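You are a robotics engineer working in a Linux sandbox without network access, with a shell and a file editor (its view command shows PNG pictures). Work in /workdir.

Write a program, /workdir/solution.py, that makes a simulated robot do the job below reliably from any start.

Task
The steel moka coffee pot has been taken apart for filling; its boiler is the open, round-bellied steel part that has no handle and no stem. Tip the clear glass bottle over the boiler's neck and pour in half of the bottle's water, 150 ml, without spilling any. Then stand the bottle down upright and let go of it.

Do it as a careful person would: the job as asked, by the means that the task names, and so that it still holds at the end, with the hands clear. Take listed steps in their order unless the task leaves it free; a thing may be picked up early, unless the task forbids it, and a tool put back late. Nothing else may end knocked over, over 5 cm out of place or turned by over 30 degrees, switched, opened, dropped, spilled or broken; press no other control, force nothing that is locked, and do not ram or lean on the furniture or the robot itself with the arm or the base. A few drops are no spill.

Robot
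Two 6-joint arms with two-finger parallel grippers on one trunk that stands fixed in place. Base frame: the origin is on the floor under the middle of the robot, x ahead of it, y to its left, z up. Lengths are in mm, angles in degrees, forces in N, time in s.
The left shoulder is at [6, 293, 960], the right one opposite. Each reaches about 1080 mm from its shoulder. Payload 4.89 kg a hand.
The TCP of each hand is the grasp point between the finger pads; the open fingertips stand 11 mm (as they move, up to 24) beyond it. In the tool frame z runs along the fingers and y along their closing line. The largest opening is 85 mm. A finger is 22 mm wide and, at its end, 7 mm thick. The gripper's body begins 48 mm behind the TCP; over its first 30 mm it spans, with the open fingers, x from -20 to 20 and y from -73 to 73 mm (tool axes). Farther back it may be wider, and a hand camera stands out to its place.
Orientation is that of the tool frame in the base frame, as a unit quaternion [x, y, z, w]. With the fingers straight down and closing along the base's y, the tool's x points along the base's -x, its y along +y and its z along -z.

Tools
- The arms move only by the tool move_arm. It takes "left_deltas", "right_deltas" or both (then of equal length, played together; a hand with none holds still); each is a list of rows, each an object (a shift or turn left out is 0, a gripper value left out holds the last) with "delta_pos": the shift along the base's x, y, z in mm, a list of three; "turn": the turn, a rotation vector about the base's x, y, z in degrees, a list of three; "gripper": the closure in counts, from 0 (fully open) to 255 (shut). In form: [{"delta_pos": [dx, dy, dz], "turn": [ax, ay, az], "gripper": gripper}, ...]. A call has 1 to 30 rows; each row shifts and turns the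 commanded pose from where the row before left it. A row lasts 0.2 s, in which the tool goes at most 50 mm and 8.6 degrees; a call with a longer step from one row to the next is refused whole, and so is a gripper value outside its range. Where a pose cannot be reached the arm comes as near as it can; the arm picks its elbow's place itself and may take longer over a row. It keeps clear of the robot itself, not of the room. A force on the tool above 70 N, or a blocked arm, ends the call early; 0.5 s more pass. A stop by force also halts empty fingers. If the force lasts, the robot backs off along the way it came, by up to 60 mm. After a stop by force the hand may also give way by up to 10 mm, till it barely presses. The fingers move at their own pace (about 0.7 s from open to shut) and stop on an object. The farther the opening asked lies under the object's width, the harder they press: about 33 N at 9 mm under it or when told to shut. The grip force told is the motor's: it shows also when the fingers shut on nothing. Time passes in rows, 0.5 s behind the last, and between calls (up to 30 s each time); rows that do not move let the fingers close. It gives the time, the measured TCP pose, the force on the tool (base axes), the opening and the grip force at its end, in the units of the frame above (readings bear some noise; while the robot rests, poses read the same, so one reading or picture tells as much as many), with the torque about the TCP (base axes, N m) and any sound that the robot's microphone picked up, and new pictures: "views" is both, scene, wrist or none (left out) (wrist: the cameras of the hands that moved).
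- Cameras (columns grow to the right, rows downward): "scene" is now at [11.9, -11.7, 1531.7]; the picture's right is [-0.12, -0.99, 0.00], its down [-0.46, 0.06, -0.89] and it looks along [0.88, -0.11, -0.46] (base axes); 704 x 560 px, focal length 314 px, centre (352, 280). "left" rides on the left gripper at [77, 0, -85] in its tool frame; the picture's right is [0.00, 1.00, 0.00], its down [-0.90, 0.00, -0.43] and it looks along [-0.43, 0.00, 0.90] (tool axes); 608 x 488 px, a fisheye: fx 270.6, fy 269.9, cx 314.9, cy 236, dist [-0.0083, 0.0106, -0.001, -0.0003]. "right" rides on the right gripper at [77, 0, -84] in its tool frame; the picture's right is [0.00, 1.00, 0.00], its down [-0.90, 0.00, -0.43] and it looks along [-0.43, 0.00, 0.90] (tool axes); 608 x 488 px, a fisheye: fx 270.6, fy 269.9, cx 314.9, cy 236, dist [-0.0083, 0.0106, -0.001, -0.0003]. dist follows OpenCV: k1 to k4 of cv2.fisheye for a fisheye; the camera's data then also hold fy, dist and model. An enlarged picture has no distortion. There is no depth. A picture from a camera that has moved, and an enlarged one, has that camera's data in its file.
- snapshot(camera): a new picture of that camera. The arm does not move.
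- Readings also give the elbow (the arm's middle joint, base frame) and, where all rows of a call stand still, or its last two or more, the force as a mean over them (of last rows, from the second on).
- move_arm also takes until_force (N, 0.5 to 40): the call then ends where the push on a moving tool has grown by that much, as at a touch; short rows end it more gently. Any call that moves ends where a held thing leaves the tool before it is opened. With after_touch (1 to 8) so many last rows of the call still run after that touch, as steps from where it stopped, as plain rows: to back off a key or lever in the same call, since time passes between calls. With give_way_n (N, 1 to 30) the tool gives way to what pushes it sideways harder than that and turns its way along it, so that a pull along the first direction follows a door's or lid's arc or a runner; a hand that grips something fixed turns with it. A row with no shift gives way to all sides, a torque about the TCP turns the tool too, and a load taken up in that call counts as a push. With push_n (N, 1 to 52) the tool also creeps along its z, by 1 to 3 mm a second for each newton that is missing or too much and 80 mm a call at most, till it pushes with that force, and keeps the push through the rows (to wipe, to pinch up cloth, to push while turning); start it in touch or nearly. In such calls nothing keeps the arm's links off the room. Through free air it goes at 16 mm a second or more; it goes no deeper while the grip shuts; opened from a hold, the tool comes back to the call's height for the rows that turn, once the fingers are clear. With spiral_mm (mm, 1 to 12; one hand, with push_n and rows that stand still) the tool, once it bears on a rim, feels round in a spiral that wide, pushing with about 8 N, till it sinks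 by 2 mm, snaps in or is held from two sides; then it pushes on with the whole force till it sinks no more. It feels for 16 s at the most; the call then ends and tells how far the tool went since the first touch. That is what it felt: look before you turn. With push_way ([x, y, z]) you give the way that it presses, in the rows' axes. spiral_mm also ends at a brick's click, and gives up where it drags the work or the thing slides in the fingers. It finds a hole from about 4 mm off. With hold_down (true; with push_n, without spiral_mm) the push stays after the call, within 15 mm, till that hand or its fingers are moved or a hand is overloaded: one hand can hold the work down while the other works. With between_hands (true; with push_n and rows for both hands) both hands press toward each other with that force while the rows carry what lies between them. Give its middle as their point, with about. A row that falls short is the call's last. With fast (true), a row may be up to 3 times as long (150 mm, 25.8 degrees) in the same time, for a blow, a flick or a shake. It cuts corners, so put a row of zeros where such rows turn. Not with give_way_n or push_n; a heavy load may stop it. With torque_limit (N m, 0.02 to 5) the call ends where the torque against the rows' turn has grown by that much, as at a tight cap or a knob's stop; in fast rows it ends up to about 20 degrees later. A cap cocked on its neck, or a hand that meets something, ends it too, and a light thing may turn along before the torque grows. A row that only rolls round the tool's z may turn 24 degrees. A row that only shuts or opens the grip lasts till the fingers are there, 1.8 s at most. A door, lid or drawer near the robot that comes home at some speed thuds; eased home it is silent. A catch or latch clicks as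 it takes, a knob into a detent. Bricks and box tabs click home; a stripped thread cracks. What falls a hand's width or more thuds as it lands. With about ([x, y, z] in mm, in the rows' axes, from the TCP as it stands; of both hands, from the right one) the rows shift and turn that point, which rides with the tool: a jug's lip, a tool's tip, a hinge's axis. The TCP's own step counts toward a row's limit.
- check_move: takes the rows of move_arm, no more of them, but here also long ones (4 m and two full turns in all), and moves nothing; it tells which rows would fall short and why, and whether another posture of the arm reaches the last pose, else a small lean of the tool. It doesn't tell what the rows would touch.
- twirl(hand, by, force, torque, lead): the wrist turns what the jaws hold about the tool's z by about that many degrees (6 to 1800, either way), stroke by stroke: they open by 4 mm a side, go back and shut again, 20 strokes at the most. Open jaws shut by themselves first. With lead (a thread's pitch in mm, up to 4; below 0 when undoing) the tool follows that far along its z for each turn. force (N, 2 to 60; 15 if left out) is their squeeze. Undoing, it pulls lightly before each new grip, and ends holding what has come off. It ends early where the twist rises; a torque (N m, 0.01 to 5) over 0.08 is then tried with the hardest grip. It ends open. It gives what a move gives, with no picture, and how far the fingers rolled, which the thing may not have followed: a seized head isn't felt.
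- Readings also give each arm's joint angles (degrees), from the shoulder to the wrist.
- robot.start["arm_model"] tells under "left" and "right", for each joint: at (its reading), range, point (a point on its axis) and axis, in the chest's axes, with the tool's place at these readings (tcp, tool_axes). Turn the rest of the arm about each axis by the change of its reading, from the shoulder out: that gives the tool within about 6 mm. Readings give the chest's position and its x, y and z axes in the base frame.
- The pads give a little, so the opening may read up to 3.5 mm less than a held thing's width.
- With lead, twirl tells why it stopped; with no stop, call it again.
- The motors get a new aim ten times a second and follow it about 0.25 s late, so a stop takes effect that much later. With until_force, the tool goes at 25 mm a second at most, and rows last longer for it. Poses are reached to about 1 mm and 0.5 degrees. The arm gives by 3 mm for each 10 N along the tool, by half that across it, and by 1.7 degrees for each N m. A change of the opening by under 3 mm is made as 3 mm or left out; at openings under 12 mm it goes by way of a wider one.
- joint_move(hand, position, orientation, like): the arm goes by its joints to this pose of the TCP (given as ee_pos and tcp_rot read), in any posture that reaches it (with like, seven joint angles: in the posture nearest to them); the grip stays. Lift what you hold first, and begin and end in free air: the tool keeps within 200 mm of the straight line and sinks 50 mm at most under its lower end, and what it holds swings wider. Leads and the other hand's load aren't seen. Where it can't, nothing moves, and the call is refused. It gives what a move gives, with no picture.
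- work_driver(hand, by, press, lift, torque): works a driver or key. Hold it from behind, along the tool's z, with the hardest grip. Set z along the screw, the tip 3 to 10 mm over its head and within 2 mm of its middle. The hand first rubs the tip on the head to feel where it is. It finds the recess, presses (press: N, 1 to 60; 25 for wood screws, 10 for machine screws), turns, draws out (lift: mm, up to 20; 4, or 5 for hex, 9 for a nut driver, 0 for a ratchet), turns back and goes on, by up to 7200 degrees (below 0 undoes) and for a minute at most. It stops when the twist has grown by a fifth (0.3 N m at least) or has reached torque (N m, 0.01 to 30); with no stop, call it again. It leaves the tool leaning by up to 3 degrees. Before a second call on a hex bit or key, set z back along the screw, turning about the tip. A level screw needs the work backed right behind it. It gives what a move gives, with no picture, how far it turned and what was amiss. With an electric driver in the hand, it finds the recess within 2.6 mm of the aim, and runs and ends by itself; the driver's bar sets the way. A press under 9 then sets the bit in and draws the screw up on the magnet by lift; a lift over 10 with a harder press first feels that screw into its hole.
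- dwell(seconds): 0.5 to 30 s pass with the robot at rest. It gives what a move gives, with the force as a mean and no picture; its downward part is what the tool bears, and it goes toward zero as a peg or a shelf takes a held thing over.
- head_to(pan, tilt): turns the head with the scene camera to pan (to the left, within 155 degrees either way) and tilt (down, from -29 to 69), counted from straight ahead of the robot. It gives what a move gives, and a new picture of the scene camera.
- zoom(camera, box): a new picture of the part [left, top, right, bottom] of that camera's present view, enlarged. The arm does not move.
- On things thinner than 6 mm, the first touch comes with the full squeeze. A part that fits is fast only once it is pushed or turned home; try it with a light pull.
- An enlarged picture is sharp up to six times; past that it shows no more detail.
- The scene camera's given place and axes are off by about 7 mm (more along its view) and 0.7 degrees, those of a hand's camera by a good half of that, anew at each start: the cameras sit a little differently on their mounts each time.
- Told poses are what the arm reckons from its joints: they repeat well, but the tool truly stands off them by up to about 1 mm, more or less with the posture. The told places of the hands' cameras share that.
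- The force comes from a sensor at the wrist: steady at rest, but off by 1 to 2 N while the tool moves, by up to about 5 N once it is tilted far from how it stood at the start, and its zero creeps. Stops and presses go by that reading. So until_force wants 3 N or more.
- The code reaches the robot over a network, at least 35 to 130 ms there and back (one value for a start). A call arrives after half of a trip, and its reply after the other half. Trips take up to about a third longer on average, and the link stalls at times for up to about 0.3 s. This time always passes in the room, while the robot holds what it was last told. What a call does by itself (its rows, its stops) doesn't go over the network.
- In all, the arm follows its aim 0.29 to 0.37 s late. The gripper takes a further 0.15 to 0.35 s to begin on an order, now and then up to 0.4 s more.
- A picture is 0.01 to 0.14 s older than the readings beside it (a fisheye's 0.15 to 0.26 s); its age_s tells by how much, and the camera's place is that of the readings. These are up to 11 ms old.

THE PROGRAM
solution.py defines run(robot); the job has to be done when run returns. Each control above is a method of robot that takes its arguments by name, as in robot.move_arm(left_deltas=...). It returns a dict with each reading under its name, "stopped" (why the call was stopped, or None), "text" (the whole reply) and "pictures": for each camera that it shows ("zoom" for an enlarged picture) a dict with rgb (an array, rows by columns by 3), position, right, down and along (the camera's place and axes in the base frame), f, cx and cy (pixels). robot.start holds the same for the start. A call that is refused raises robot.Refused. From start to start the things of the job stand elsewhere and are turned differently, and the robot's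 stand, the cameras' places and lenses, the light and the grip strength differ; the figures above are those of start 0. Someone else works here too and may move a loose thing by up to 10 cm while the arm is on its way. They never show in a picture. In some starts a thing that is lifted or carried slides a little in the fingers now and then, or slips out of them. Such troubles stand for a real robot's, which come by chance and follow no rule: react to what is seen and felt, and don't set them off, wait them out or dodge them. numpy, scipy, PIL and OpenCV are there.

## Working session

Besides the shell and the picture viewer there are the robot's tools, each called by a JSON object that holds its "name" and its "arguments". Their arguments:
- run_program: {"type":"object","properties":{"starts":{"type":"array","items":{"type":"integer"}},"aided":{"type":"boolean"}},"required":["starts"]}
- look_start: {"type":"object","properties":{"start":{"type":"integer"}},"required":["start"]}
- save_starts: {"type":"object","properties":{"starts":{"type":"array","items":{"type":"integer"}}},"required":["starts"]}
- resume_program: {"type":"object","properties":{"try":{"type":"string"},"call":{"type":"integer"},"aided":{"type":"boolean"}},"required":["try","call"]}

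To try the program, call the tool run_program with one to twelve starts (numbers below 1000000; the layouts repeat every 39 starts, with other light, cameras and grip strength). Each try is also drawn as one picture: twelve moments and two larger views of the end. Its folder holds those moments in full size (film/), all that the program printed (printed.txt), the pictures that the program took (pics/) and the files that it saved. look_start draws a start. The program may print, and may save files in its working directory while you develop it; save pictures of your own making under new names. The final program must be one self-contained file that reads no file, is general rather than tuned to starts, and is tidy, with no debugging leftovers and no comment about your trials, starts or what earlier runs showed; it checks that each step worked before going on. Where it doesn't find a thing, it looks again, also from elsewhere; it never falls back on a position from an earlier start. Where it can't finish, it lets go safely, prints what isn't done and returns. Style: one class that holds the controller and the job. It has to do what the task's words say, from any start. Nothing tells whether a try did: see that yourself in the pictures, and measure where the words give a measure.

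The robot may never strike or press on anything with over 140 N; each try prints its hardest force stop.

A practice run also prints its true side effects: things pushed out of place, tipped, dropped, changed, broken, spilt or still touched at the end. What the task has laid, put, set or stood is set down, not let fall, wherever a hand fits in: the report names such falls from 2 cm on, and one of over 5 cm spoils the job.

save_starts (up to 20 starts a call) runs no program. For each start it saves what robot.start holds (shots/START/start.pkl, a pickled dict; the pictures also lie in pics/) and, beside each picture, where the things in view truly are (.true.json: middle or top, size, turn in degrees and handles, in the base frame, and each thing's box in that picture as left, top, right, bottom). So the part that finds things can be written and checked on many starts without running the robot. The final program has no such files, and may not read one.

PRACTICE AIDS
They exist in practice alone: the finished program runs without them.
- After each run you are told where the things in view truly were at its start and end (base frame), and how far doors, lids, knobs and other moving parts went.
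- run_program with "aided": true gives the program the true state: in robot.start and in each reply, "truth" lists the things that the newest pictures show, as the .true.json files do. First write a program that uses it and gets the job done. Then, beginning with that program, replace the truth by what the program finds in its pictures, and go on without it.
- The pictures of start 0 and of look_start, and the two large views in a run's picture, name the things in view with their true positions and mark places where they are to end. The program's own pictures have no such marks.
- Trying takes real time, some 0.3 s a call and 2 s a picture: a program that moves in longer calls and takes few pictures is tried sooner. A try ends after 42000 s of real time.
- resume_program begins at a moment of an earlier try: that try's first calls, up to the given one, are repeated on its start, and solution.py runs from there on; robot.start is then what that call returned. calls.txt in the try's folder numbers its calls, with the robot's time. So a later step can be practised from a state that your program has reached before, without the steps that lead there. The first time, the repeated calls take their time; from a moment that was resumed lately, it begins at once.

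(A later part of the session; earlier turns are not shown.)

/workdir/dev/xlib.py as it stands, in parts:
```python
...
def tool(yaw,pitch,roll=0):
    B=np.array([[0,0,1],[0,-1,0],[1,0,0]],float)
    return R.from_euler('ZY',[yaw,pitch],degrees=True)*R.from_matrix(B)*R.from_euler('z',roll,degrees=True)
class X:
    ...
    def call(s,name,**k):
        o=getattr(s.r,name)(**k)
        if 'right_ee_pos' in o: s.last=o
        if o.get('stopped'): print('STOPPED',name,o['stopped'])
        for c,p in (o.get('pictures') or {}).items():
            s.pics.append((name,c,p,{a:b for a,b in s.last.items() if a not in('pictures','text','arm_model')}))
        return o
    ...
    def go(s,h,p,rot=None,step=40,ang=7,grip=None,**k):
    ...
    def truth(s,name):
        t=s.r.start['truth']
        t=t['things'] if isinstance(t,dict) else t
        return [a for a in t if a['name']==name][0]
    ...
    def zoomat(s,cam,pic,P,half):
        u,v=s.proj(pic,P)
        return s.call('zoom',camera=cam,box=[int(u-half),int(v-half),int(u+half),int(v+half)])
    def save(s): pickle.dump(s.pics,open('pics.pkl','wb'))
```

View /tmp/a.png

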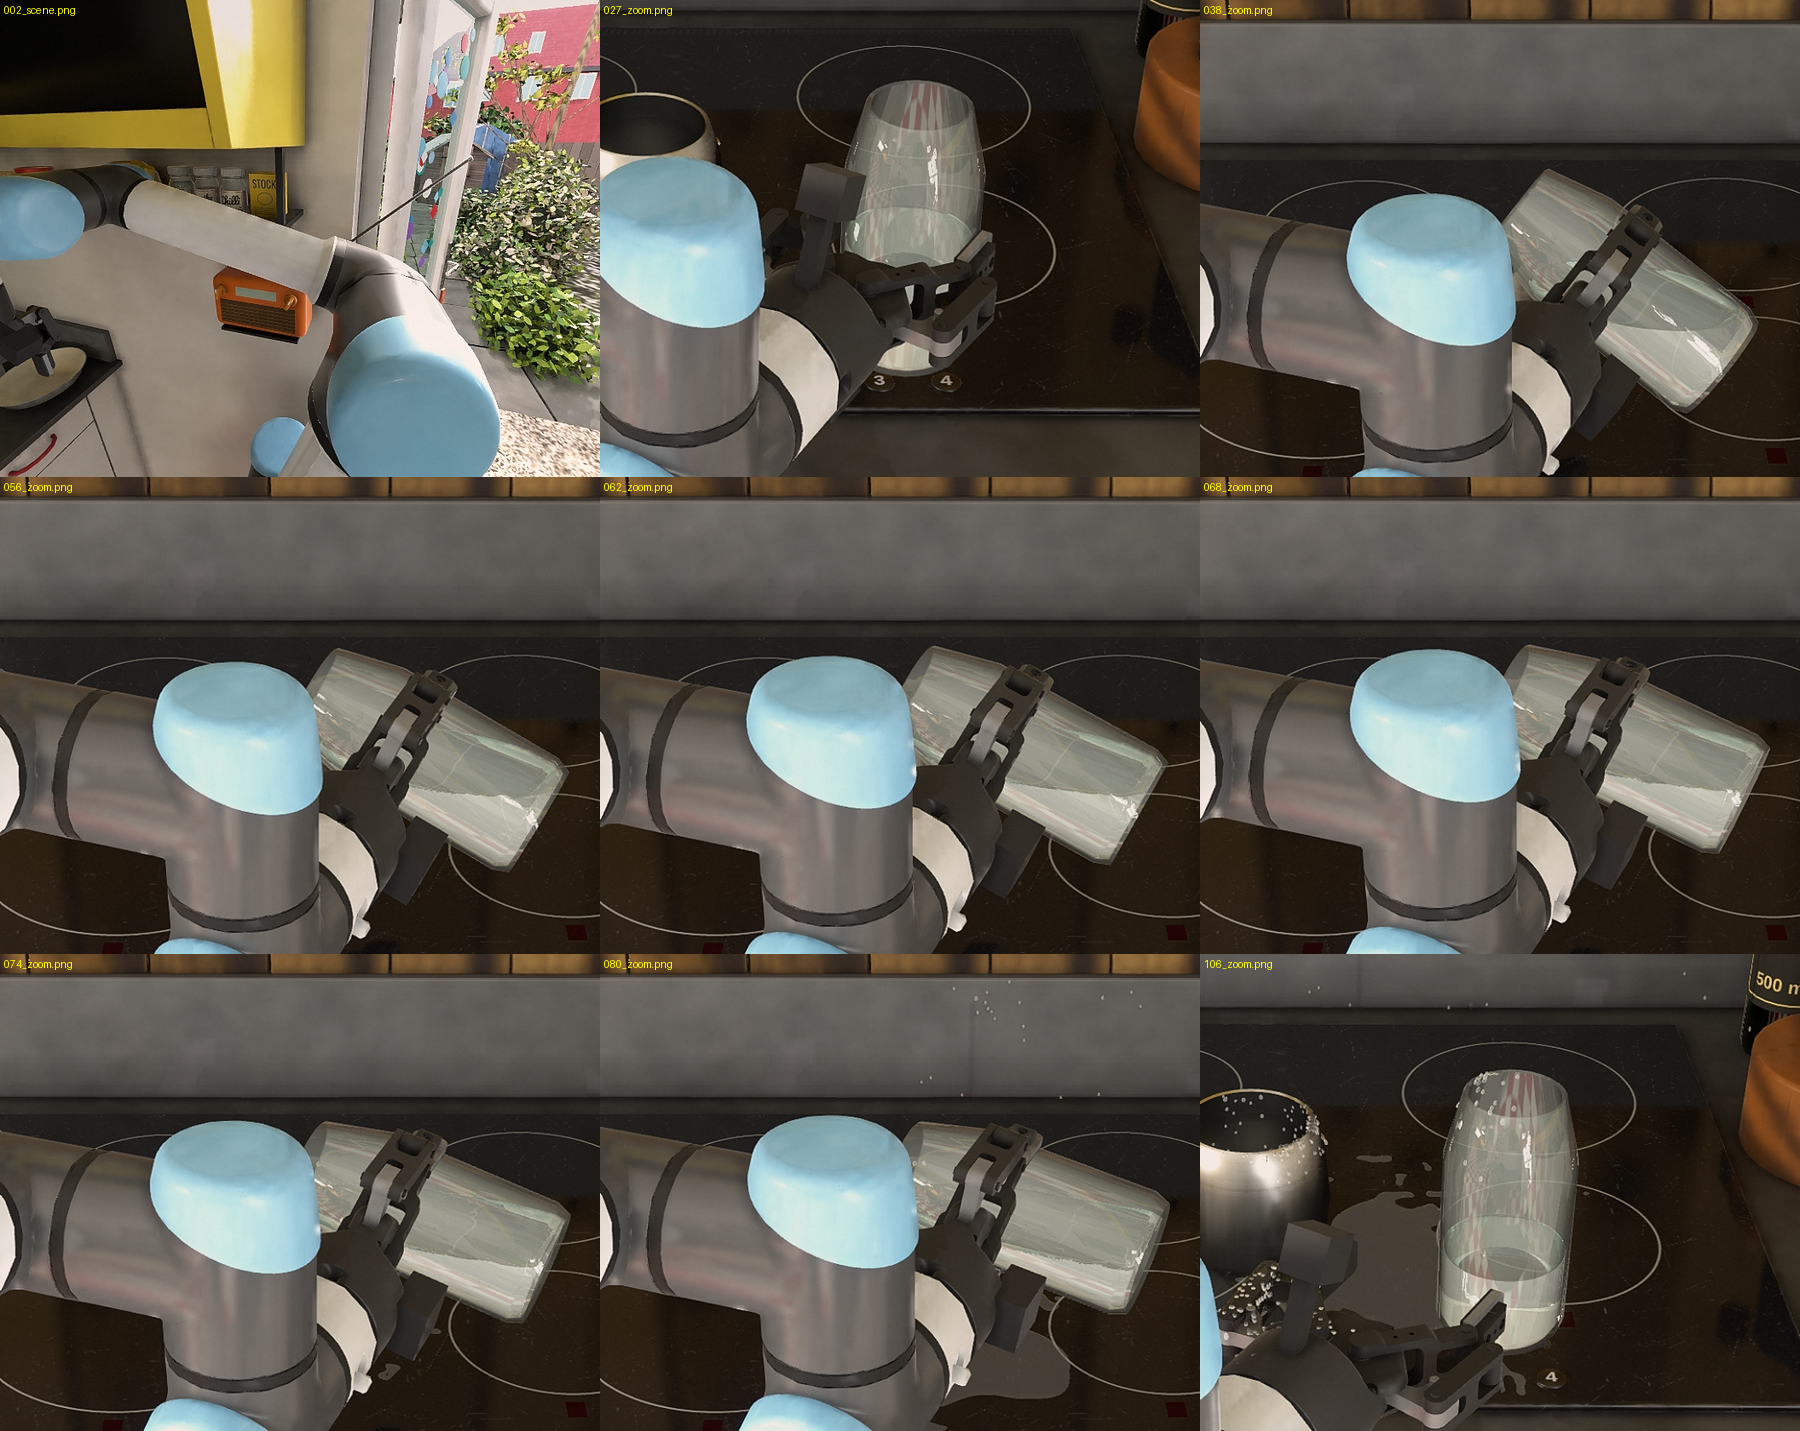

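View /tmp/b.png

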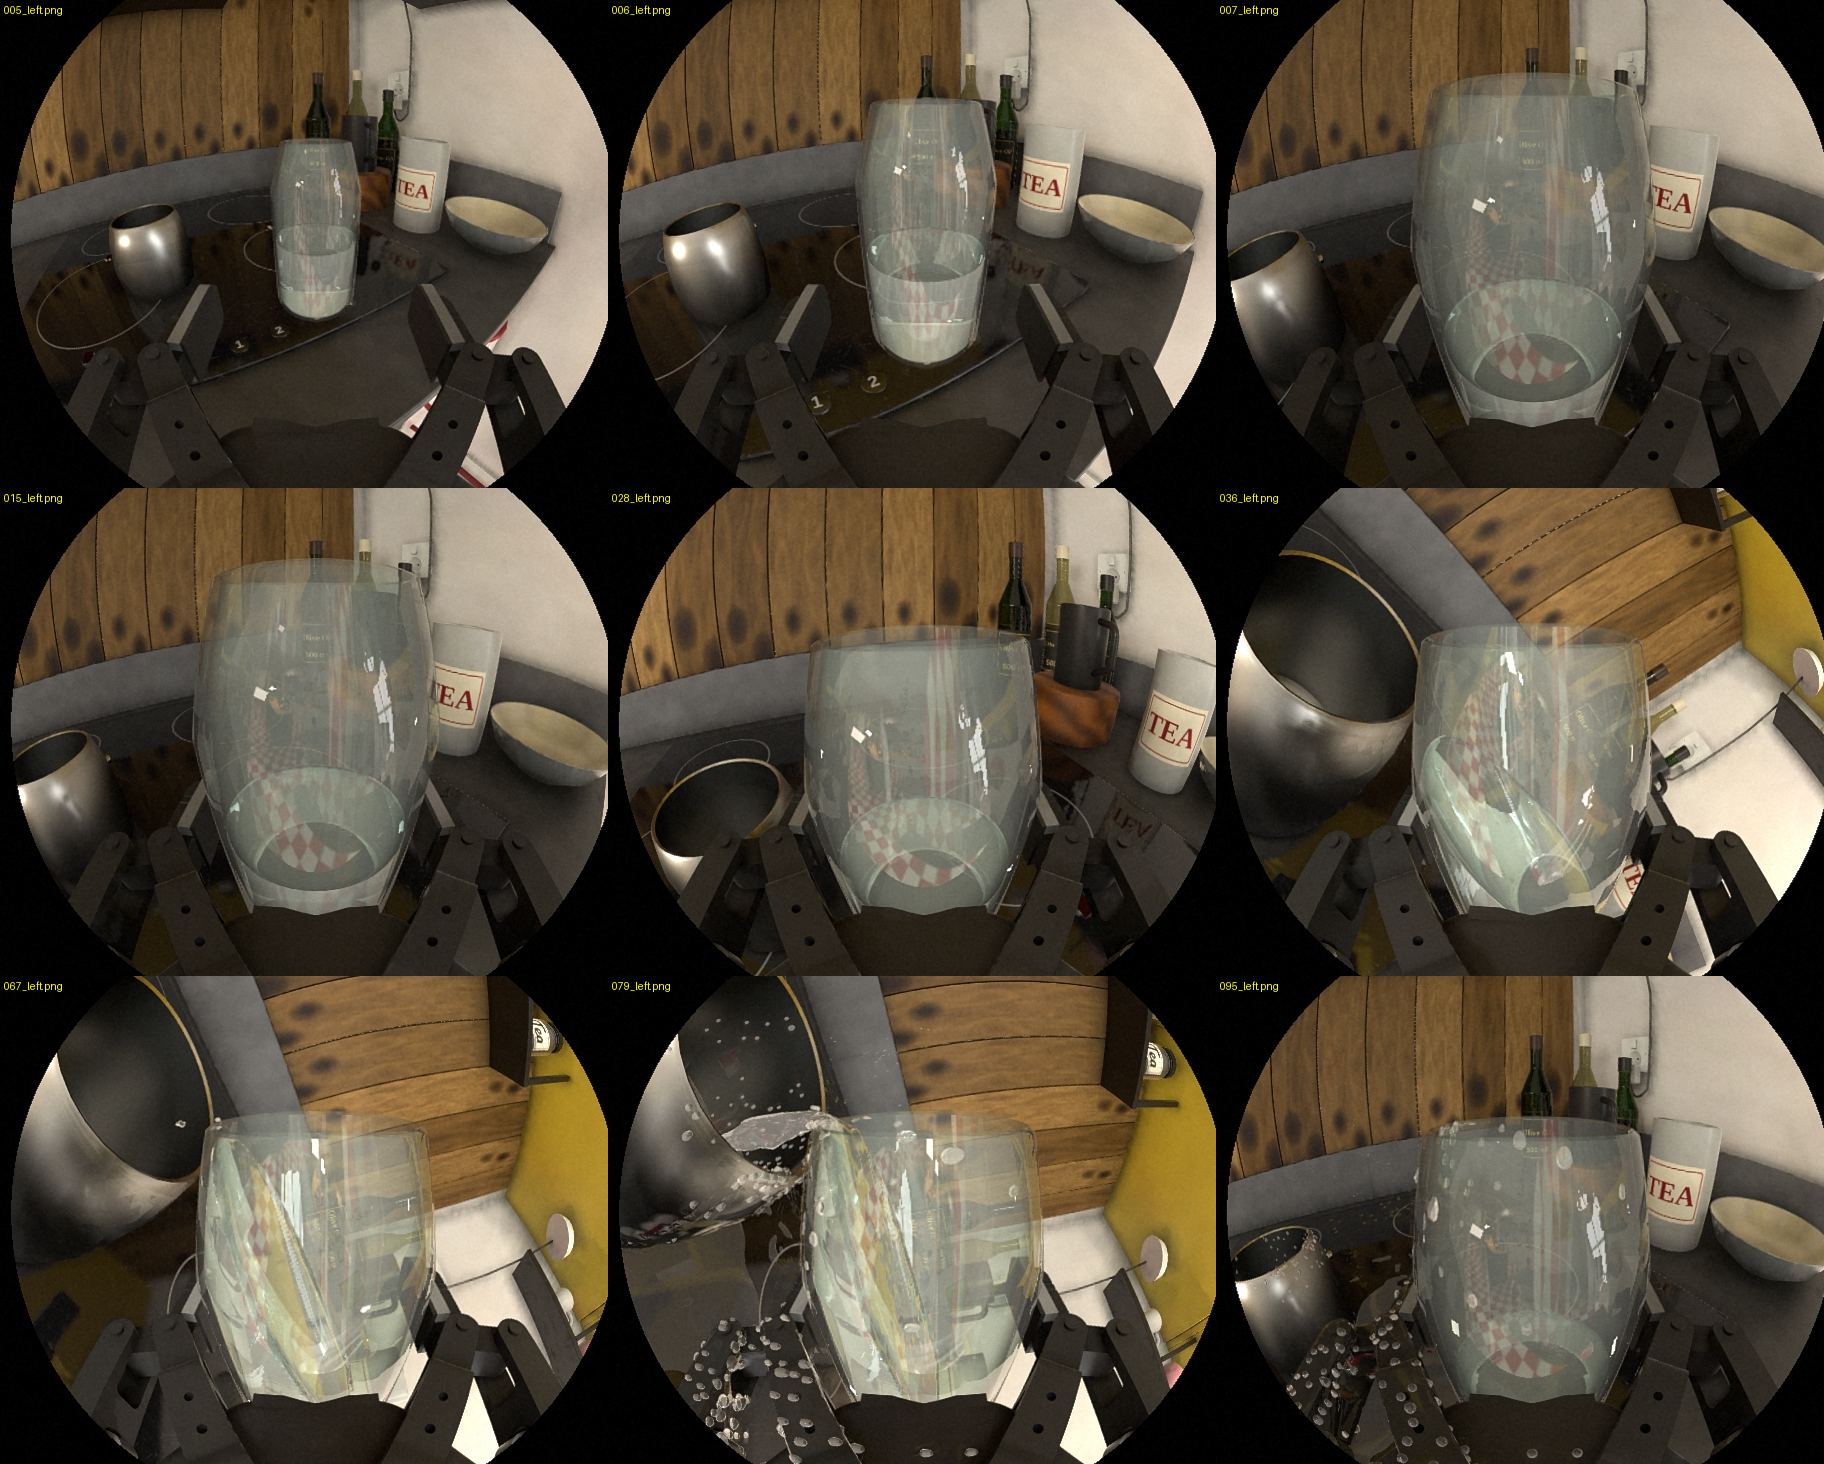

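```bash
cd /workdir; P=runs/004_start0/pics; python3 - <<'E'
from PIL import Image
P='runs/004_start0/pics/'
a=Image.open(P+'080_zoom.png').crop((200,150,704,560)).resize((1008,820),Image.LANCZOS).point(lambda v:int(255*(v/255)**0.6))
b=Image.open(P+'079_left.png').crop((40,40,340,284)).resize((1008,820),Image.LANCZOS)
M=Image.new('RGB',(2016,820)); M.paste(a,(0,0)); M.paste(b,(1008,0)); M.save('/tmp/a.png')
E
```

```text
(no output)
```

View /tmp/a.png

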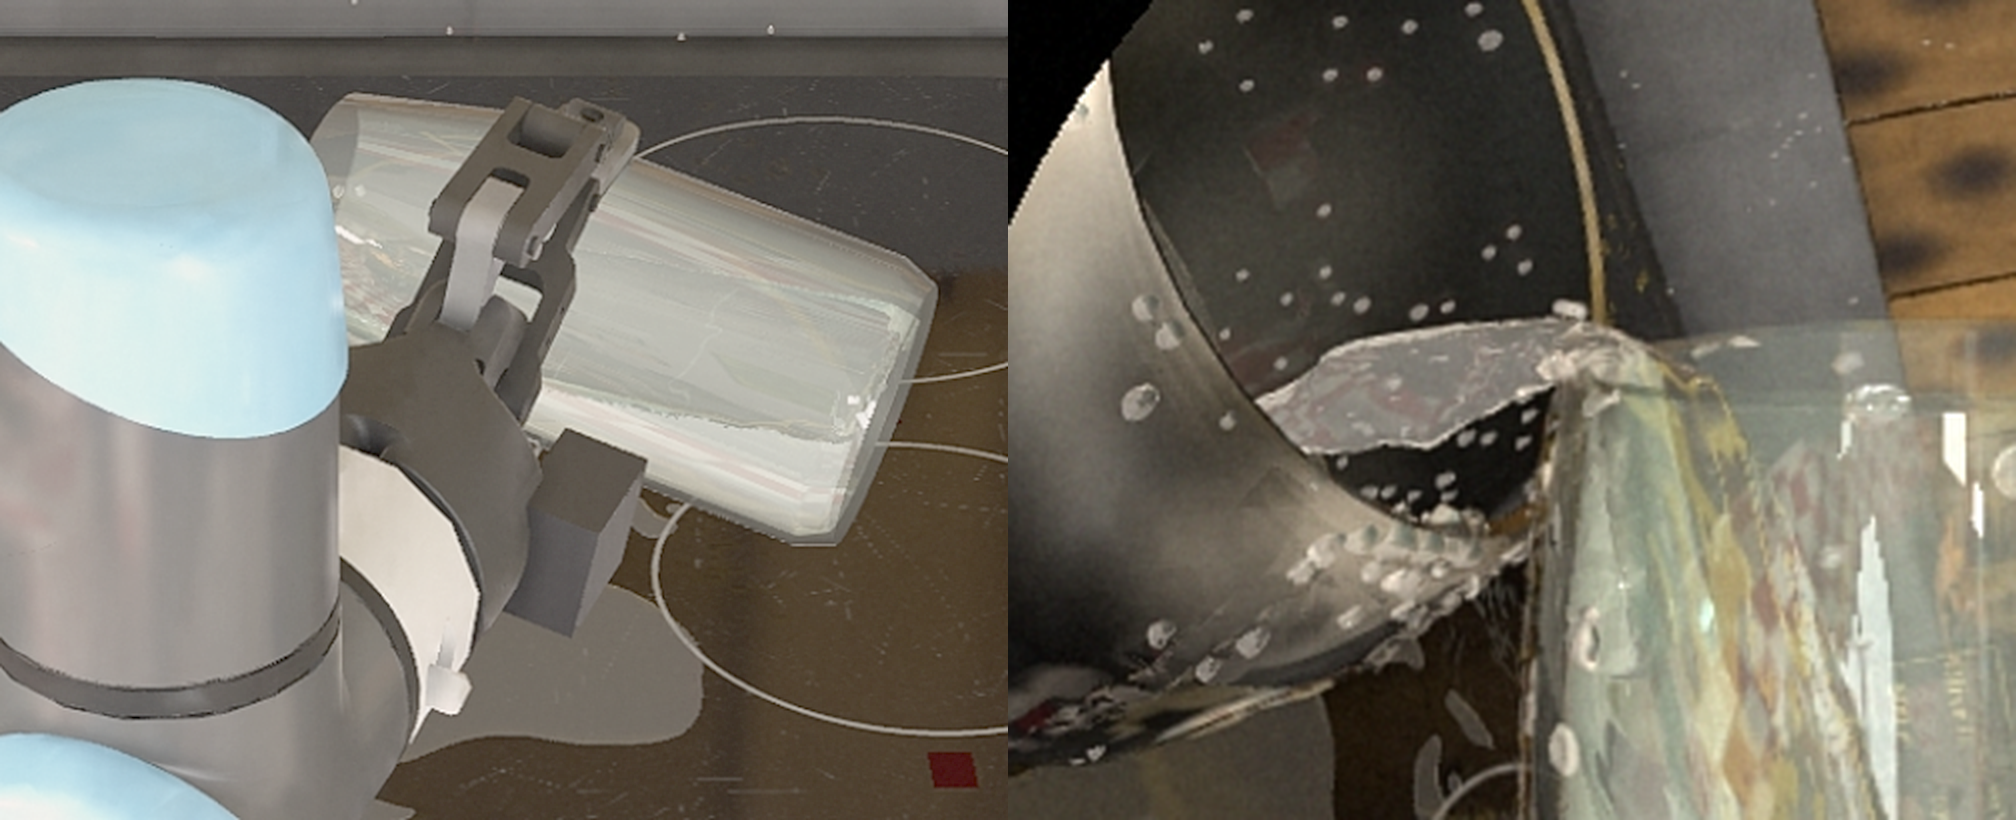

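```bash
cd /workdir; cat > dev/e3.py <<'E'
def run(robot):
    x=X(robot); h='left'
    def tr(name,o=None):
        o=o or x.last
        for a in o.get('truth',[]):
            if a['name']==name: return a
    def w(tag,s=1):
        o=x.call('dwell',seconds=s); print(tag,o['time_s'],o[h+'_mean force'],o[h+'_grip_width'],o[h+'_grip_force'],o[h+'_ee_pos'],o[h+'_joint angles'][-1],[l for l in o['text'].split('\n') if ':' not in l]); return o
    def inhand(o,tag):
        t=tr('soda flask',o); p,r=x.pose(h)
        if t is None: print(tag,'no truth'); return None
        c=r.inv().apply(np.array(t['centre'])-p); print(tag,'inhand',c,t['tilt'],t['yaw'],o.get(h+'_grip_width'),'boiler',(tr('moka pot',o) or {}).get('centre')); return c
    b=np.array(x.truth('soda flask')['centre']); m=np.array(x.truth('moka pot')['centre'])
    o=x.call('joint_move',hand=h,position=[520,130,1130],orientation=tool(-15,15).as_quat().tolist(),like=[14,-8,0,110,10,-85,0])
    o=x.go(h,[560,90,1130],tool(-15,15),views='wrist'); print(o[h+'_joint angles'])
    x.call('zoom',camera=h,box=[150,70,480,335])
    b=np.array(tr('soda flask',o)['centre']); print('survey',b,tr('moka pot',o))
    yaw=np.degrees(np.arctan2(b[1]-420,b[0]-60))+2
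    Rg=tool(yaw,0); d=Rg.apply([0,0,1]); zg=969
    for back,up,st in((170,30,40),(75,0,25)):
        g=np.array([b[0],b[1],zg])
        o=x.go(h,g-back*d+[0,0,up],Rg,step=st,views='wrist')
        x.zoomat(h,o['pictures'][h],b,150)
        b2=np.array(tr('soda flask',o)['centre']); print('approach',b2-b,(tr('moka pot',o) or {}).get('centre')); b=b2
    g=np.array([b[0],b[1],zg])
    o=x.go(h,g-75*d,Rg,step=25)
    o=x.go(h,g-2*d,Rg,step=10,views='wrist'); inhand(o,'open')
    w('empty')
    o=x.call('move_arm',**{h+'_deltas':[{'gripper':255}]},views='wrist'); inhand(o,'shut')
    w('closed')
    o=x.go(h,g-2*d+[0,0,45],Rg,step=8,views='wrist'); c=inhand(o,'lifted')
    x.call('zoom',camera=h,box=[150,40,480,450])
    w('lifted');w('lifted')
    home=g-2*d+[0,0,45]
    if tr('moka pot',o): m=np.array(tr('moka pot',o)['centre'])
    yaw=np.degrees(np.arctan2(m[1]-420,m[0]-60))-8; Rp=tool(yaw,0); d=Rp.apply([0,0,1]); n=np.array([-d[1],d[0],0])
    def pose(th):
        lipz=np.interp(th,[0,30,55,65,72,82],[1105,1085,1035,1022,1016,1007]); back=np.interp(th,[0,30,55,65,85],[85,45,8,0,3])
        Rt=R.from_rotvec(-d*np.radians(th))*Rp
        lip=np.array([m[0],m[1],lipz])-back*n
        return lip-Rt.apply(c+[81,-29,0]),Rt
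    o=x.go(h,*pose(0),step=15,ang=3,views='wrist'); c=inhand(o,'at boiler'); w('at boiler')
    if tr('moka pot',o): m=np.array(tr('moka pot',o)['centre'])
    for th in (15,30,45,55,64):
        o=x.go(h,*pose(th),step=15,ang=3,views='wrist'); c=inhand(o,'tilt %d'%th)
    f0=w('tilt 64')[h+'_mean force'][2]
    for th in (68,72,76,80,82):
        o=x.go(h,*pose(th),step=15,ang=1,views='wrist'); inhand(o,'tilt %d'%th)
        x.call('zoom',camera=h,box=[60,30,330,250])
        for i in range(4 if th>75 else 2): w('tilt %d'%th,0.5)
    for th in (64,):
        o=x.go(h,*pose(th),step=15,ang=3,views='wrist')
    w('tilt 64'); w('tilt 64')
    for th in (55,45,30,15,0):
        o=x.go(h,*pose(th),step=15,ang=3)
    w('at boiler')
    o=x.go(h,home,Rg,step=15,ang=3,views='wrist'); inhand(o,'home'); w('home')
    x.call('zoom',camera=h,box=[150,40,480,450])
    x.go(h,home+[42,0,0],Rg,step=10)
    o=x.go(h,home+[42,0,-55],Rg,step=3,until_force=3)
    w('down')
    o=x.call('move_arm',**{h+'_deltas':[{'gripper':0}]},views='wrist')
    w('open')
    p,_=x.pose(h); o=x.go(h,p-120*Rg.apply([0,0,1]),step=15,views='wrist')
    x.zoomat(h,o['pictures'][h],b+[42,0,0],150)
    x.save()
E
sed -i "s/if a not in('pictures','text','arm_model')}))/if a not in('pictures','text','arm_model')}|{'truth':o.get('truth')}))/" dev/xlib.py
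cat dev/xlib.py dev/e3.py > solution.py
```

```text
(no output)
```

{"name": "run_program", "arguments": {"starts": [0,1,2], "aided": true}}

```text
start 0: the program ran to its end; ended at 98 s after 69 calls; force stops 0; side effects: spilled 7 ml or g; spilled 7 ml, and the words allow no drop; something was spilt; picture: runs/005_start0/film.png
truly, at the start (base frame, mm): soda flask middle [819.0, -115.0, 977.0], turned 23.0 degrees; moka pot middle [951.0, 45.0, 940.0], turned 27.0 degrees; ramekin middle [560.0, -535.0, 1442.0], turned 180.0 degrees; hob two zone key middle [794.0, -60.0, 896.0], slid to -0.0 (shut 0.0, open 2.0); espresso cup middle [665.0, -517.0, 1457.0], turned 105.0 degrees; teapot middle [409.0, -535.0, 1465.0], turned -20.0 degrees; oven temperature dial middle [694.0, -80.0, 807.0], turned to -0.0 degrees (shut 0.0, open 260.0)
truly, at the end (base frame, mm): soda flask middle [862.0, -115.0, 977.0], turned 23.0 degrees; moka pot middle [951.0, 45.0, 940.0], turned 27.0 degrees; hob two zone key middle [794.0, -60.0, 896.0], slid to -0.0 (shut 0.0, open 2.0); hob one zone key middle [794.0, -20.0, 896.0], slid to -0.0 (shut 0.0, open 2.0); hob three zone key middle [794.0, -100.0, 896.0], slid to -0.0 (shut 0.0, open 2.0); hob plus key middle [794.0, 40.0, 896.0], slid to -0.0 (shut 0.0, open 2.0); hob four zone key middle [794.0, -140.0, 896.0], slid to -0.0 (shut 0.0, open 2.0); oven temperature dial middle [694.0, -80.0, 807.0], turned to -0.0 degrees (shut 0.0, open 260.0); hob power key middle [794.0, 120.0, 896.0], slid to -0.0 (shut 0.0, open 2.0); oven mode dial middle [694.0, 260.0, 807.0], turned to 0.0 degrees (shut 0.0, open 270.0); open caddy middle [912.0, -400.0, 970.0], turned -170.0 degrees; narrow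 drawer middle [911.0, -356.0, 785.0], slid to 0.0 (shut 0.0, open 405.0); ramekin middle [560.0, -535.0, 1442.0], turned 180.0 degrees; serving dish middle [777.0, -460.0, 918.0], turned 180.0 degrees; espresso cup middle [665.0, -517.0, 1457.0], turned 105.0 degrees; teapot middle [409.0, -535.0, 1465.0], turned -20.0 degrees
truly, parts that move: hob two zone key slides from 0 (shut) to 2 (open) mm: -0 at the start, -0 to -0 on the way, -0 at the end; oven temperature dial turns from 0 (shut) to 260 (open) degrees: -0 at the start, -0 to -0 on the way, -0 at the end; hob power key slides from 0 (shut) to 2 (open) mm: -0 at the start, -0 to -0 on the way, -0 at the end; oven mode dial turns from 0 (shut) to 270 (open) degrees: 0 at the start, 0 to 0 on the way, 0 at the end; hob minus key slides from 0 (shut) to 2 (open) mm: -0 at the start, -0 to -0 on the way, -0 at the end; hob plus key slides from 0 (shut) to 2 (open) mm: -0 at the start, -0 to -0 on the way, -0 at the end; hob one zone key slides from 0 (shut) to 2 (open) mm: -0 at the start, -0 to -0 on the way, -0 at the end; hob three zone key slides from 0 (shut) to 2 (open) mm: 1.5 at the start, -0 to 1.5 on the way, -0 at the end
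boiler [951.0, 45.0, 940.0]
tilt 55 inhand [7.21 0.46 2.44] 55 10.0 79.6 boiler [951.0, 45.0, 940.0]
tilt 64 inhand [ 7.66 -0.18  1.91] 64 2.0 79.6 boiler [951.0, 45.0, 940.0]
tilt 64 38.2 [-2.24, 0.7, -1.59] 79.6 33.2 [901.7, -34.0, 1010.7] 63.9 []
tilt 68 inhand [7.27 0.3  1.75] 68 -2.0 79.6 boiler [951.0, 45.0, 940.0]
tilt 68 41.2 [-2.1, 0.76, -1.69] 79.6 32.6 [901.1, -33.8, 1013.2] 68.1 []
tilt 68 42.4 [-2.12, 0.74, -1.71] 79.6 32.7 [901.1, -33.8, 1013.2] 68.1 []
tilt 72 inhand [ 7.5  -0.26  2.35] 72 -6.0 79.6 boiler [951.0, 45.0, 940.0]
tilt 72 45.2 [-2.05, 0.85, -1.67] 79.6 32.6 [901.2, -35.0, 1015.8] 72.0 []
tilt 72 46.3 [-2.02, 0.82, -1.68] 79.6 32.8 [901.3, -35.0, 1015.8] 72.0 []
tilt 76 inhand [7.11 0.59 2.15] 76 -11.0 79.6 boiler [951.0, 45.0, 940.0]
tilt 76 49.3 [-1.86, 0.66, -1.4] 79.6 32.8 [900.7, -35.7, 1019.6] 75.8 []
tilt 76 50.5 [-1.87, 0.67, -1.36] 79.6 32.7 [900.7, -35.7, 1019.6] 75.8 []
tilt 76 51.6 [-1.88, 0.65, -1.3] 79.6 32.8 [900.7, -35.7, 1019.6] 75.8 []
tilt 76 52.7 [-1.85, 0.66, -1.3] 79.6 33.0 [900.7, -35.7, 1019.6] 75.8 []
tilt 80 inhand [6.67 0.26 2.17] 80 -17.0 79.6 boiler [951.0, 45.0, 940.0]
tilt 80 55.7 [-2.03, 0.67, -0.89] 79.6 33.0 [900.8, -34.6, 1022.5] 80.2 []
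tilt 80 56.8 [-2.03, 0.71, -0.76] 79.6 32.5 [900.8, -34.6, 1022.5] 80.2 []
tilt 80 58.0 [-2.03, 0.71, -0.71] 79.6 32.7 [900.8, -34.6, 1022.5] 80.2 []
tilt 80 59.1 [-2.05, 0.72, -0.67] 79.6 32.3 [900.8, -34.6, 1022.6] 80.2 []
tilt 82 inhand [6.99 0.74 1.87] 82 -19.0 79.6 boiler [951.0, 45.0, 940.0]
tilt 82 61.5 [-1.97, 0.88, -0.47] 79.6 32.6 [900.9, -35.8, 1023.5] 81.9 []
tilt 82 62.6 [-1.96, 0.86, -0.41] 79.6 32.7 [900.9, -35.8, 1023.5] 81.9 []
tilt 82 63.8 [-1.98, 0.87, -0.36] 79.6 32.6 [900.9, -35.8, 1023.5] 81.9 []
tilt 82 64.9 [-1.97, 0.86, -0.37] 79.6 32.4 [900.9, -35.8, 1023.5] 81.9 []
tilt 64 68.5 [-2.09, 0.77, -0.03] 79.6 32.4 [901.4, -33.9, 1010.4] 64.1 []
tilt 64 70.1 [-2.1, 0.77, -0.05] 79.6 32.3 [901.4, -33.9, 1010.4] 64.1 []
at boiler 80.7 [-2.4, 0.87, -0.09] 79.6 32.3 [890.8, -52.1, 1016.5] 0.0 []
home inhand [7.1  0.49 1.99] 0 23.0 79.6 boiler [951.0, 45.0, 940.0]
home 84.5 [-1.81, 0.98, -0.38] 79.6 32.1 [817.5, -113.5, 1013.6] 0.0 []
STOPPED move_arm stopped in row 18 (left hand): the force on the tool changed by as much as was asked; the commanded pose now lies on the row's line, as far along as the tool got
down 92.3 [-1.97, 0.67, 0.25] 79.6 32.2 [859.9, -114.3, 969.5] 0.0 []
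open 95.2 [-1.95, 0.79, 3.24] 85.1 0.0 [859.8, -114.3, 969.6] 0.0 []

start 1: the program ran to its end; ended at 98 s after 69 calls; force stops 0; side effects: spilled 10 ml or g; spilled 10 ml, and the words allow no drop; something was spilt; picture: runs/005_start1/film.png
truly, at the start (base frame, mm): soda flask middle [830.0, -100.0, 977.0], turned 180.0 degrees; moka pot middle [957.0, 93.0, 940.0], turned -114.0 degrees; ramekin middle [560.0, -535.0, 1442.0], turned 180.0 degrees; radio volume dial middle [212.0, -503.0, 1269.0], turned to 0.0 degrees (shut 0.0, open 200.0); teapot middle [409.0, -535.0, 1465.0], turned -20.0 degrees; espresso cup middle [665.0, -517.0, 1457.0], turned 105.0 degrees; spice jar middle [290.0, -535.0, 1461.0], turned 180.0 degrees; serving dish middle [759.0, -460.0, 918.0], turned 180.0 degrees; hob four zone key middle [794.0, -140.0, 896.0], slid to -0.0 (shut 0.0, open 2.0)
truly, at the end (base frame, mm): soda flask middle [875.0, -102.0, 977.0], turned -176.0 degrees; moka pot middle [957.0, 93.0, 940.0], turned -114.0 degrees; hob one zone key middle [794.0, -20.0, 896.0], slid to -0.0 (shut 0.0, open 2.0); hob two zone key middle [794.0, -60.0, 896.0], slid to -0.0 (shut 0.0, open 2.0); hob three zone key middle [794.0, -100.0, 896.0], slid to -0.0 (shut 0.0, open 2.0); hob four zone key middle [794.0, -140.0, 896.0], slid to -0.0 (shut 0.0, open 2.0); hob minus key middle [794.0, 80.0, 896.0], slid to -0.0 (shut 0.0, open 2.0); oven temperature dial middle [694.0, -80.0, 807.0], turned to -0.0 degrees (shut 0.0, open 260.0); oven mode dial middle [694.0, 260.0, 807.0], turned to 0.0 degrees (shut 0.0, open 270.0); ramekin middle [560.0, -535.0, 1442.0], turned 180.0 degrees; radio volume dial middle [212.0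, -503.0, 1269.0], turned to 0.0 degrees (shut 0.0, open 200.0); open caddy middle [894.0, -400.0, 970.0], turned -170.0 degrees; teapot middle [409.0, -535.0, 1465.0], turned -20.0 degrees; narrow drawer middle [911.0, -356.0, 785.0], slid to 0.0 (shut 0.0, open 405.0); espresso cup middle [665.0, -517.0, 1457.0], turned 105.0 degrees; spice jar middle [290.0, -535.0, 1461.0], turned 180.0 degrees
truly, parts that move: radio volume dial turns from 0 (shut) to 200 (open) degrees: 0 at the start, 0 to 0 on the way, 0 at the end; hob four zone key slides from 0 (shut) to 2 (open) mm: -0 at the start, -0 to -0 on the way, -0 at the end; hob power key slides from 0 (shut) to 2 (open) mm: -0 at the start, -0 to -0 on the way, -0 at the end; hob minus key slides from 0 (shut) to 2 (open) mm: -0 at the start, -0 to -0 on the way, -0 at the end; oven mode dial turns from 0 (shut) to 270 (open) degrees: 0 at the start, 0 to 0 on the way, 0 at the end; oven temperature dial turns from 0 (shut) to 260 (open) degrees: -0 at the start, -0 to -0 on the way, -0 at the end; hob plus key slides from 0 (shut) to 2 (open) mm: -0 at the start, -0 to -0 on the way, -0 at the end; hob one zone key slides from 0 (shut) to 2 (open) mm: -0 at the start, -0 to -0 on the way, -0 at the end
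957.0, 93.0, 940.0]
tilt 55 inhand [ 8.2  -0.6   3.71] 55 174.0 75.9 boiler [957.0, 93.0, 940.0]
tilt 64 inhand [ 8.27 -0.27  3.6 ] 64 169.0 75.9 boiler [957.0, 93.0, 940.0]
tilt 64 38.4 [4.25, -3.13, -4.89] 75.9 33.0 [909.3, 11.9, 1010.6] 63.9 []
tilt 68 inhand [ 8.33 -1.27  4.11] 68 166.0 75.9 boiler [957.0, 93.0, 940.0]
tilt 68 41.5 [5.16, -3.01, -4.87] 75.9 33.2 [910.5, 10.6, 1013.1] 68.3 []
tilt 68 42.5 [5.16, -3.01, -4.85] 75.9 32.6 [910.5, 10.6, 1013.1] 68.3 []
tilt 72 inhand [ 8.49 -0.59  3.74] 72 164.0 75.9 boiler [957.0, 93.0, 940.0]
tilt 72 45.4 [4.37, -3.02, -4.62] 75.9 33.0 [908.8, 11.5, 1016.0] 71.8 []
tilt 72 46.5 [4.38, -3.03, -4.64] 75.9 32.6 [908.8, 11.5, 1016.0] 71.8 []
tilt 76 inhand [ 8.39 -0.12  3.97] 76 162.0 75.9 boiler [957.0, 93.0, 940.0]
tilt 76 49.5 [4.85, -2.76, -4.67] 75.9 32.7 [908.7, 10.6, 1018.9] 76.1 []
tilt 76 50.6 [4.85, -2.76, -4.62] 75.9 32.7 [908.7, 10.5, 1019.0] 76.1 []
tilt 76 51.7 [4.85, -2.74, -4.6] 75.9 32.5 [908.7, 10.6, 1019.0] 76.1 []
tilt 76 52.8 [4.88, -2.78, -4.54] 75.9 32.9 [908.7, 10.5, 1019.0] 76.1 []
tilt 80 inhand [ 7.78 -1.01  3.64] 80 159.0 75.9 boiler [957.0, 93.0, 940.0]
tilt 80 55.6 [4.18, -3.01, -4.58] 75.9 32.8 [909.1, 10.8, 1022.7] 79.8 []
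tilt 80 56.7 [4.17, -3.0, -4.52] 75.9 33.0 [909.1, 10.8, 1022.7] 79.8 []
tilt 80 57.8 [4.18, -3.0, -4.45] 75.9 32.9 [909.1, 10.8, 1022.7] 79.8 []
tilt 80 58.9 [4.17, -3.01, -4.42] 75.9 33.1 [909.1, 10.8, 1022.7] 79.8 []
tilt 82 inhand [ 7.84 -0.47  3.66] 82 157.0 75.9 boiler [957.0, 93.0, 940.0]
tilt 82 61.5 [4.02, -3.83, -3.12] 75.9 32.6 [909.1, 10.8, 1023.5] 82.2 []
tilt 82 62.6 [4.07, -3.84, -3.0] 75.9 33.2 [909.1, 10.8, 1023.5] 82.2 []
tilt 82 63.7 [4.04, -3.8, -2.95] 75.9 32.9 [909.1, 10.8, 1023.5] 82.2 []
tilt 82 64.8 [4.05, -3.81, -2.95] 75.9 33.2 [909.1, 10.8, 1023.5] 82.2 []
tilt 64 68.6 [4.38, -2.82, -2.8] 75.9 32.2 [909.7, 11.0, 1010.5] 64.0 []
tilt 64 70.2 [4.37, -2.82, -2.81] 75.9 32.5 [909.7, 11.0, 1010.5] 64.0 []
at boiler 80.8 [4.47, -2.91, -3.29] 75.9 32.4 [900.1, -6.3, 1015.3] -0.2 []
home inhand [ 0.71 -0.4   3.29] 1 -176.0 75.9 boiler [957.0, 93.0, 940.0]
home 84.8 [4.93, -2.43, -2.98] 75.9 32.7 [827.8, -98.5, 1014.0] -0.2 []
STOPPED move_arm stopped in row 15 (left hand): the force on the tool changed by as much as was asked; the commanded pose now lies on the row's line, as far along as the tool got
down 92.1 [4.72, -2.37, -2.09] 75.9 32.3 [870.8, -99.4, 976.8] -0.2 []
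open 95.3 [4.49, -2.68, -0.4] 85.2 0.1 [870.7, -99.4, 976.9] -0.2 []

start 2: the program ran to its end; ended at 97 s after 69 calls; force stops 0; side effects: spilled 6 ml or g; spilled 6 ml, and the words allow no drop; something was spilt; picture: runs/005_start2/film.png
truly, at the start (base frame, mm): soda flask middle [780.0, -100.0, 977.0], turned 180.0 degrees; moka pot middle [981.0, 92.0, 940.0], turned -49.0 degrees; hob four zone key middle [744.0, -140.0, 896.0], slid to -0.0 (shut 0.0, open 2.0); serving dish middle [700.0, -460.0, 918.0], turned 180.0 degrees; open caddy middle [835.0, -400.0, 970.0], turned -170.0 degrees; sugar bowl middle [730.0, -535.0, 1450.0], turned 180.0 degrees; oven temperature dial middle [644.0, -80.0, 807.0], turned to -0.0 degrees (shut 0.0, open 260.0)
truly, at the end (base frame, mm): soda flask middle [826.0, -103.0, 977.0], turned -178.0 degrees; moka pot middle [981.0, 92.0, 940.0], turned -49.0 degrees; hob one zone key middle [744.0, -20.0, 896.0], slid to -0.0 (shut 0.0, open 2.0); hob two zone key middle [744.0, -60.0, 896.0], slid to -0.0 (shut 0.0, open 2.0); hob three zone key middle [744.0, -100.0, 896.0], slid to -0.0 (shut 0.0, open 2.0); hob four zone key middle [744.0, -140.0, 896.0], slid to -0.0 (shut 0.0, open 2.0); hob minus key middle [744.0, 80.0, 896.0], slid to -0.0 (shut 0.0, open 2.0); oven temperature dial middle [644.0, -80.0, 807.0], turned to -0.0 degrees (shut 0.0, open 260.0); oven mode dial middle [644.0, 260.0, 807.0], turned to 0.0 degrees (shut 0.0, open 270.0); open caddy middle [835.0, -400.0, 970.0], turned -170.0 degrees; narrow drawer middle [861.0, -356.0, 785.0], slid to 0.0 (shut 0.0, open 405.0); serving dish middle [700.0, -460.0, 918.0], turned 180.0 degrees; sugar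 bowl middle [730.0, -535.0, 1450.0], turned 180.0 degrees
truly, parts that move: hob four zone key slides from 0 (shut) to 2 (open) mm: -0 at the start, -0 to -0 on the way, -0 at the end; oven temperature dial turns from 0 (shut) to 260 (open) degrees: -0 at the start, -0 to -0 on the way, -0 at the end; hob power key slides from 0 (shut) to 2 (open) mm: -0 at the start, -0 to -0 on the way, -0 at the end; hob minus key slides from 0 (shut) to 2 (open) mm: -0 at the start, -0 to -0 on the way, -0 at the end; hob plus key slides from 0 (shut) to 2 (open) mm: -0 at the start, -0 to -0 on the way, -0 at the end; oven mode dial turns from 0 (shut) to 270 (open) degrees: 0 at the start, 0 to 0 on the way, 0 at the end; hob one zone key slides from 0 (shut) to 2 (open) mm: -0 at the start, -0 to -0 on the way, -0 at the end; hob two zone key slides from 0 (shut) to 2 (open) mm: -0 at the start, -0 to -0 on the way, -0 at the end
ilt 45 inhand [7.63 0.33 2.6 ] 45 178.0 76.8 boiler [981.0, 92.0, 940.0]
tilt 55 inhand [7.02 1.04 3.2 ] 55 174.0 76.8 boiler [981.0, 92.0, 940.0]
tilt 64 inhand [6.86 0.86 2.63] 64 169.0 76.8 boiler [981.0, 92.0, 940.0]
tilt 64 38.2 [1.44, 6.05, -6.56] 76.8 30.6 [936.0, 12.2, 1010.1] 64.0 []
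tilt 68 inhand [6.94 0.57 2.82] 68 166.0 76.8 boiler [981.0, 92.0, 940.0]
tilt 68 41.1 [1.34, 5.9, -6.45] 76.8 30.8 [935.6, 10.9, 1012.0] 68.2 []
tilt 68 42.2 [1.39, 5.92, -6.45] 76.8 30.3 [935.6, 10.8, 1012.0] 68.2 []
tilt 72 inhand [6.91 1.55 2.55] 72 164.0 76.8 boiler [981.0, 92.0, 940.0]
tilt 72 45.0 [1.33, 6.01, -6.19] 76.8 30.8 [935.8, 10.7, 1015.9] 71.9 []
tilt 72 46.1 [1.4, 5.99, -6.21] 76.8 30.7 [935.8, 10.7, 1015.9] 71.9 []
tilt 76 inhand [7.02 1.12 3.03] 76 161.0 76.8 boiler [981.0, 92.0, 940.0]
tilt 76 49.1 [0.79, 6.27, -6.36] 76.8 30.6 [935.4, 9.8, 1018.3] 76.0 []
tilt 76 50.2 [0.76, 6.26, -6.3] 76.8 31.3 [935.4, 9.8, 1018.3] 76.0 []
tilt 76 51.2 [0.77, 6.28, -6.27] 76.8 30.5 [935.4, 9.8, 1018.3] 76.0 []
tilt 76 52.3 [0.76, 6.31, -6.32] 76.8 30.5 [935.4, 9.8, 1018.3] 76.0 []
tilt 80 inhand [7.54 0.47 2.59] 80 159.0 76.8 boiler [981.0, 92.0, 940.0]
tilt 80 55.0 [1.29, 5.69, -5.88] 76.8 30.2 [935.3, 10.7, 1021.1] 79.7 []
tilt 80 56.1 [1.25, 5.72, -5.73] 76.8 31.3 [935.3, 10.7, 1021.1] 79.7 []
tilt 80 57.2 [1.27, 5.67, -5.63] 76.8 31.0 [935.3, 10.7, 1021.1] 79.7 []
tilt 80 58.3 [1.28, 5.67, -5.6] 76.8 30.9 [935.3, 10.7, 1021.1] 79.7 []
tilt 82 inhand [7.2  1.15 2.78] 82 158.0 76.8 boiler [981.0, 92.0, 940.0]
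tilt 82 60.9 [0.91, 5.77, -6.1] 76.8 30.3 [935.3, 10.1, 1022.9] 82.3 []
tilt 82 62.0 [0.86, 5.78, -6.01] 76.8 30.4 [935.3, 10.1, 1022.9] 82.3 []
tilt 82 63.0 [0.85, 5.74, -5.98] 76.8 30.6 [935.3, 10.1, 1022.9] 82.3 []
tilt 82 64.1 [0.87, 5.77, -5.92] 76.8 30.7 [935.3, 10.1, 1022.9] 82.3 []
tilt 64 67.8 [1.08, 6.04, -5.53] 76.8 30.3 [935.7, 10.9, 1010.2] 64.1 []
tilt 64 69.4 [1.09, 6.07, -5.54] 76.8 30.4 [935.7, 11.0, 1010.2] 64.1 []
at boiler 79.7 [1.45, 6.15, -5.09] 76.0 28.6 [925.8, -7.6, 1017.7] -0.3 []
home inhand [2.   0.12 3.44] 2 -178.0 76.0 boiler [981.0, 92.0, 940.0]
home 84.4 [1.96, 6.17, -5.08] 76.0 28.1 [778.3, -98.0, 1014.1] 0.0 []
STOPPED move_arm stopped in row 15 (left hand): the force on the tool changed by as much as was asked; the commanded pose now lies on the row's line, as far along as the tool got
down 91.5 [1.54, 6.52, -4.23] 76.0 29.0 [821.0, -99.8, 976.9] 0.0 []
open 94.4 [1.75, 5.3, -1.58] 85.2 0.0 [820.0, -99.0, 976.6] 0.1 []
```

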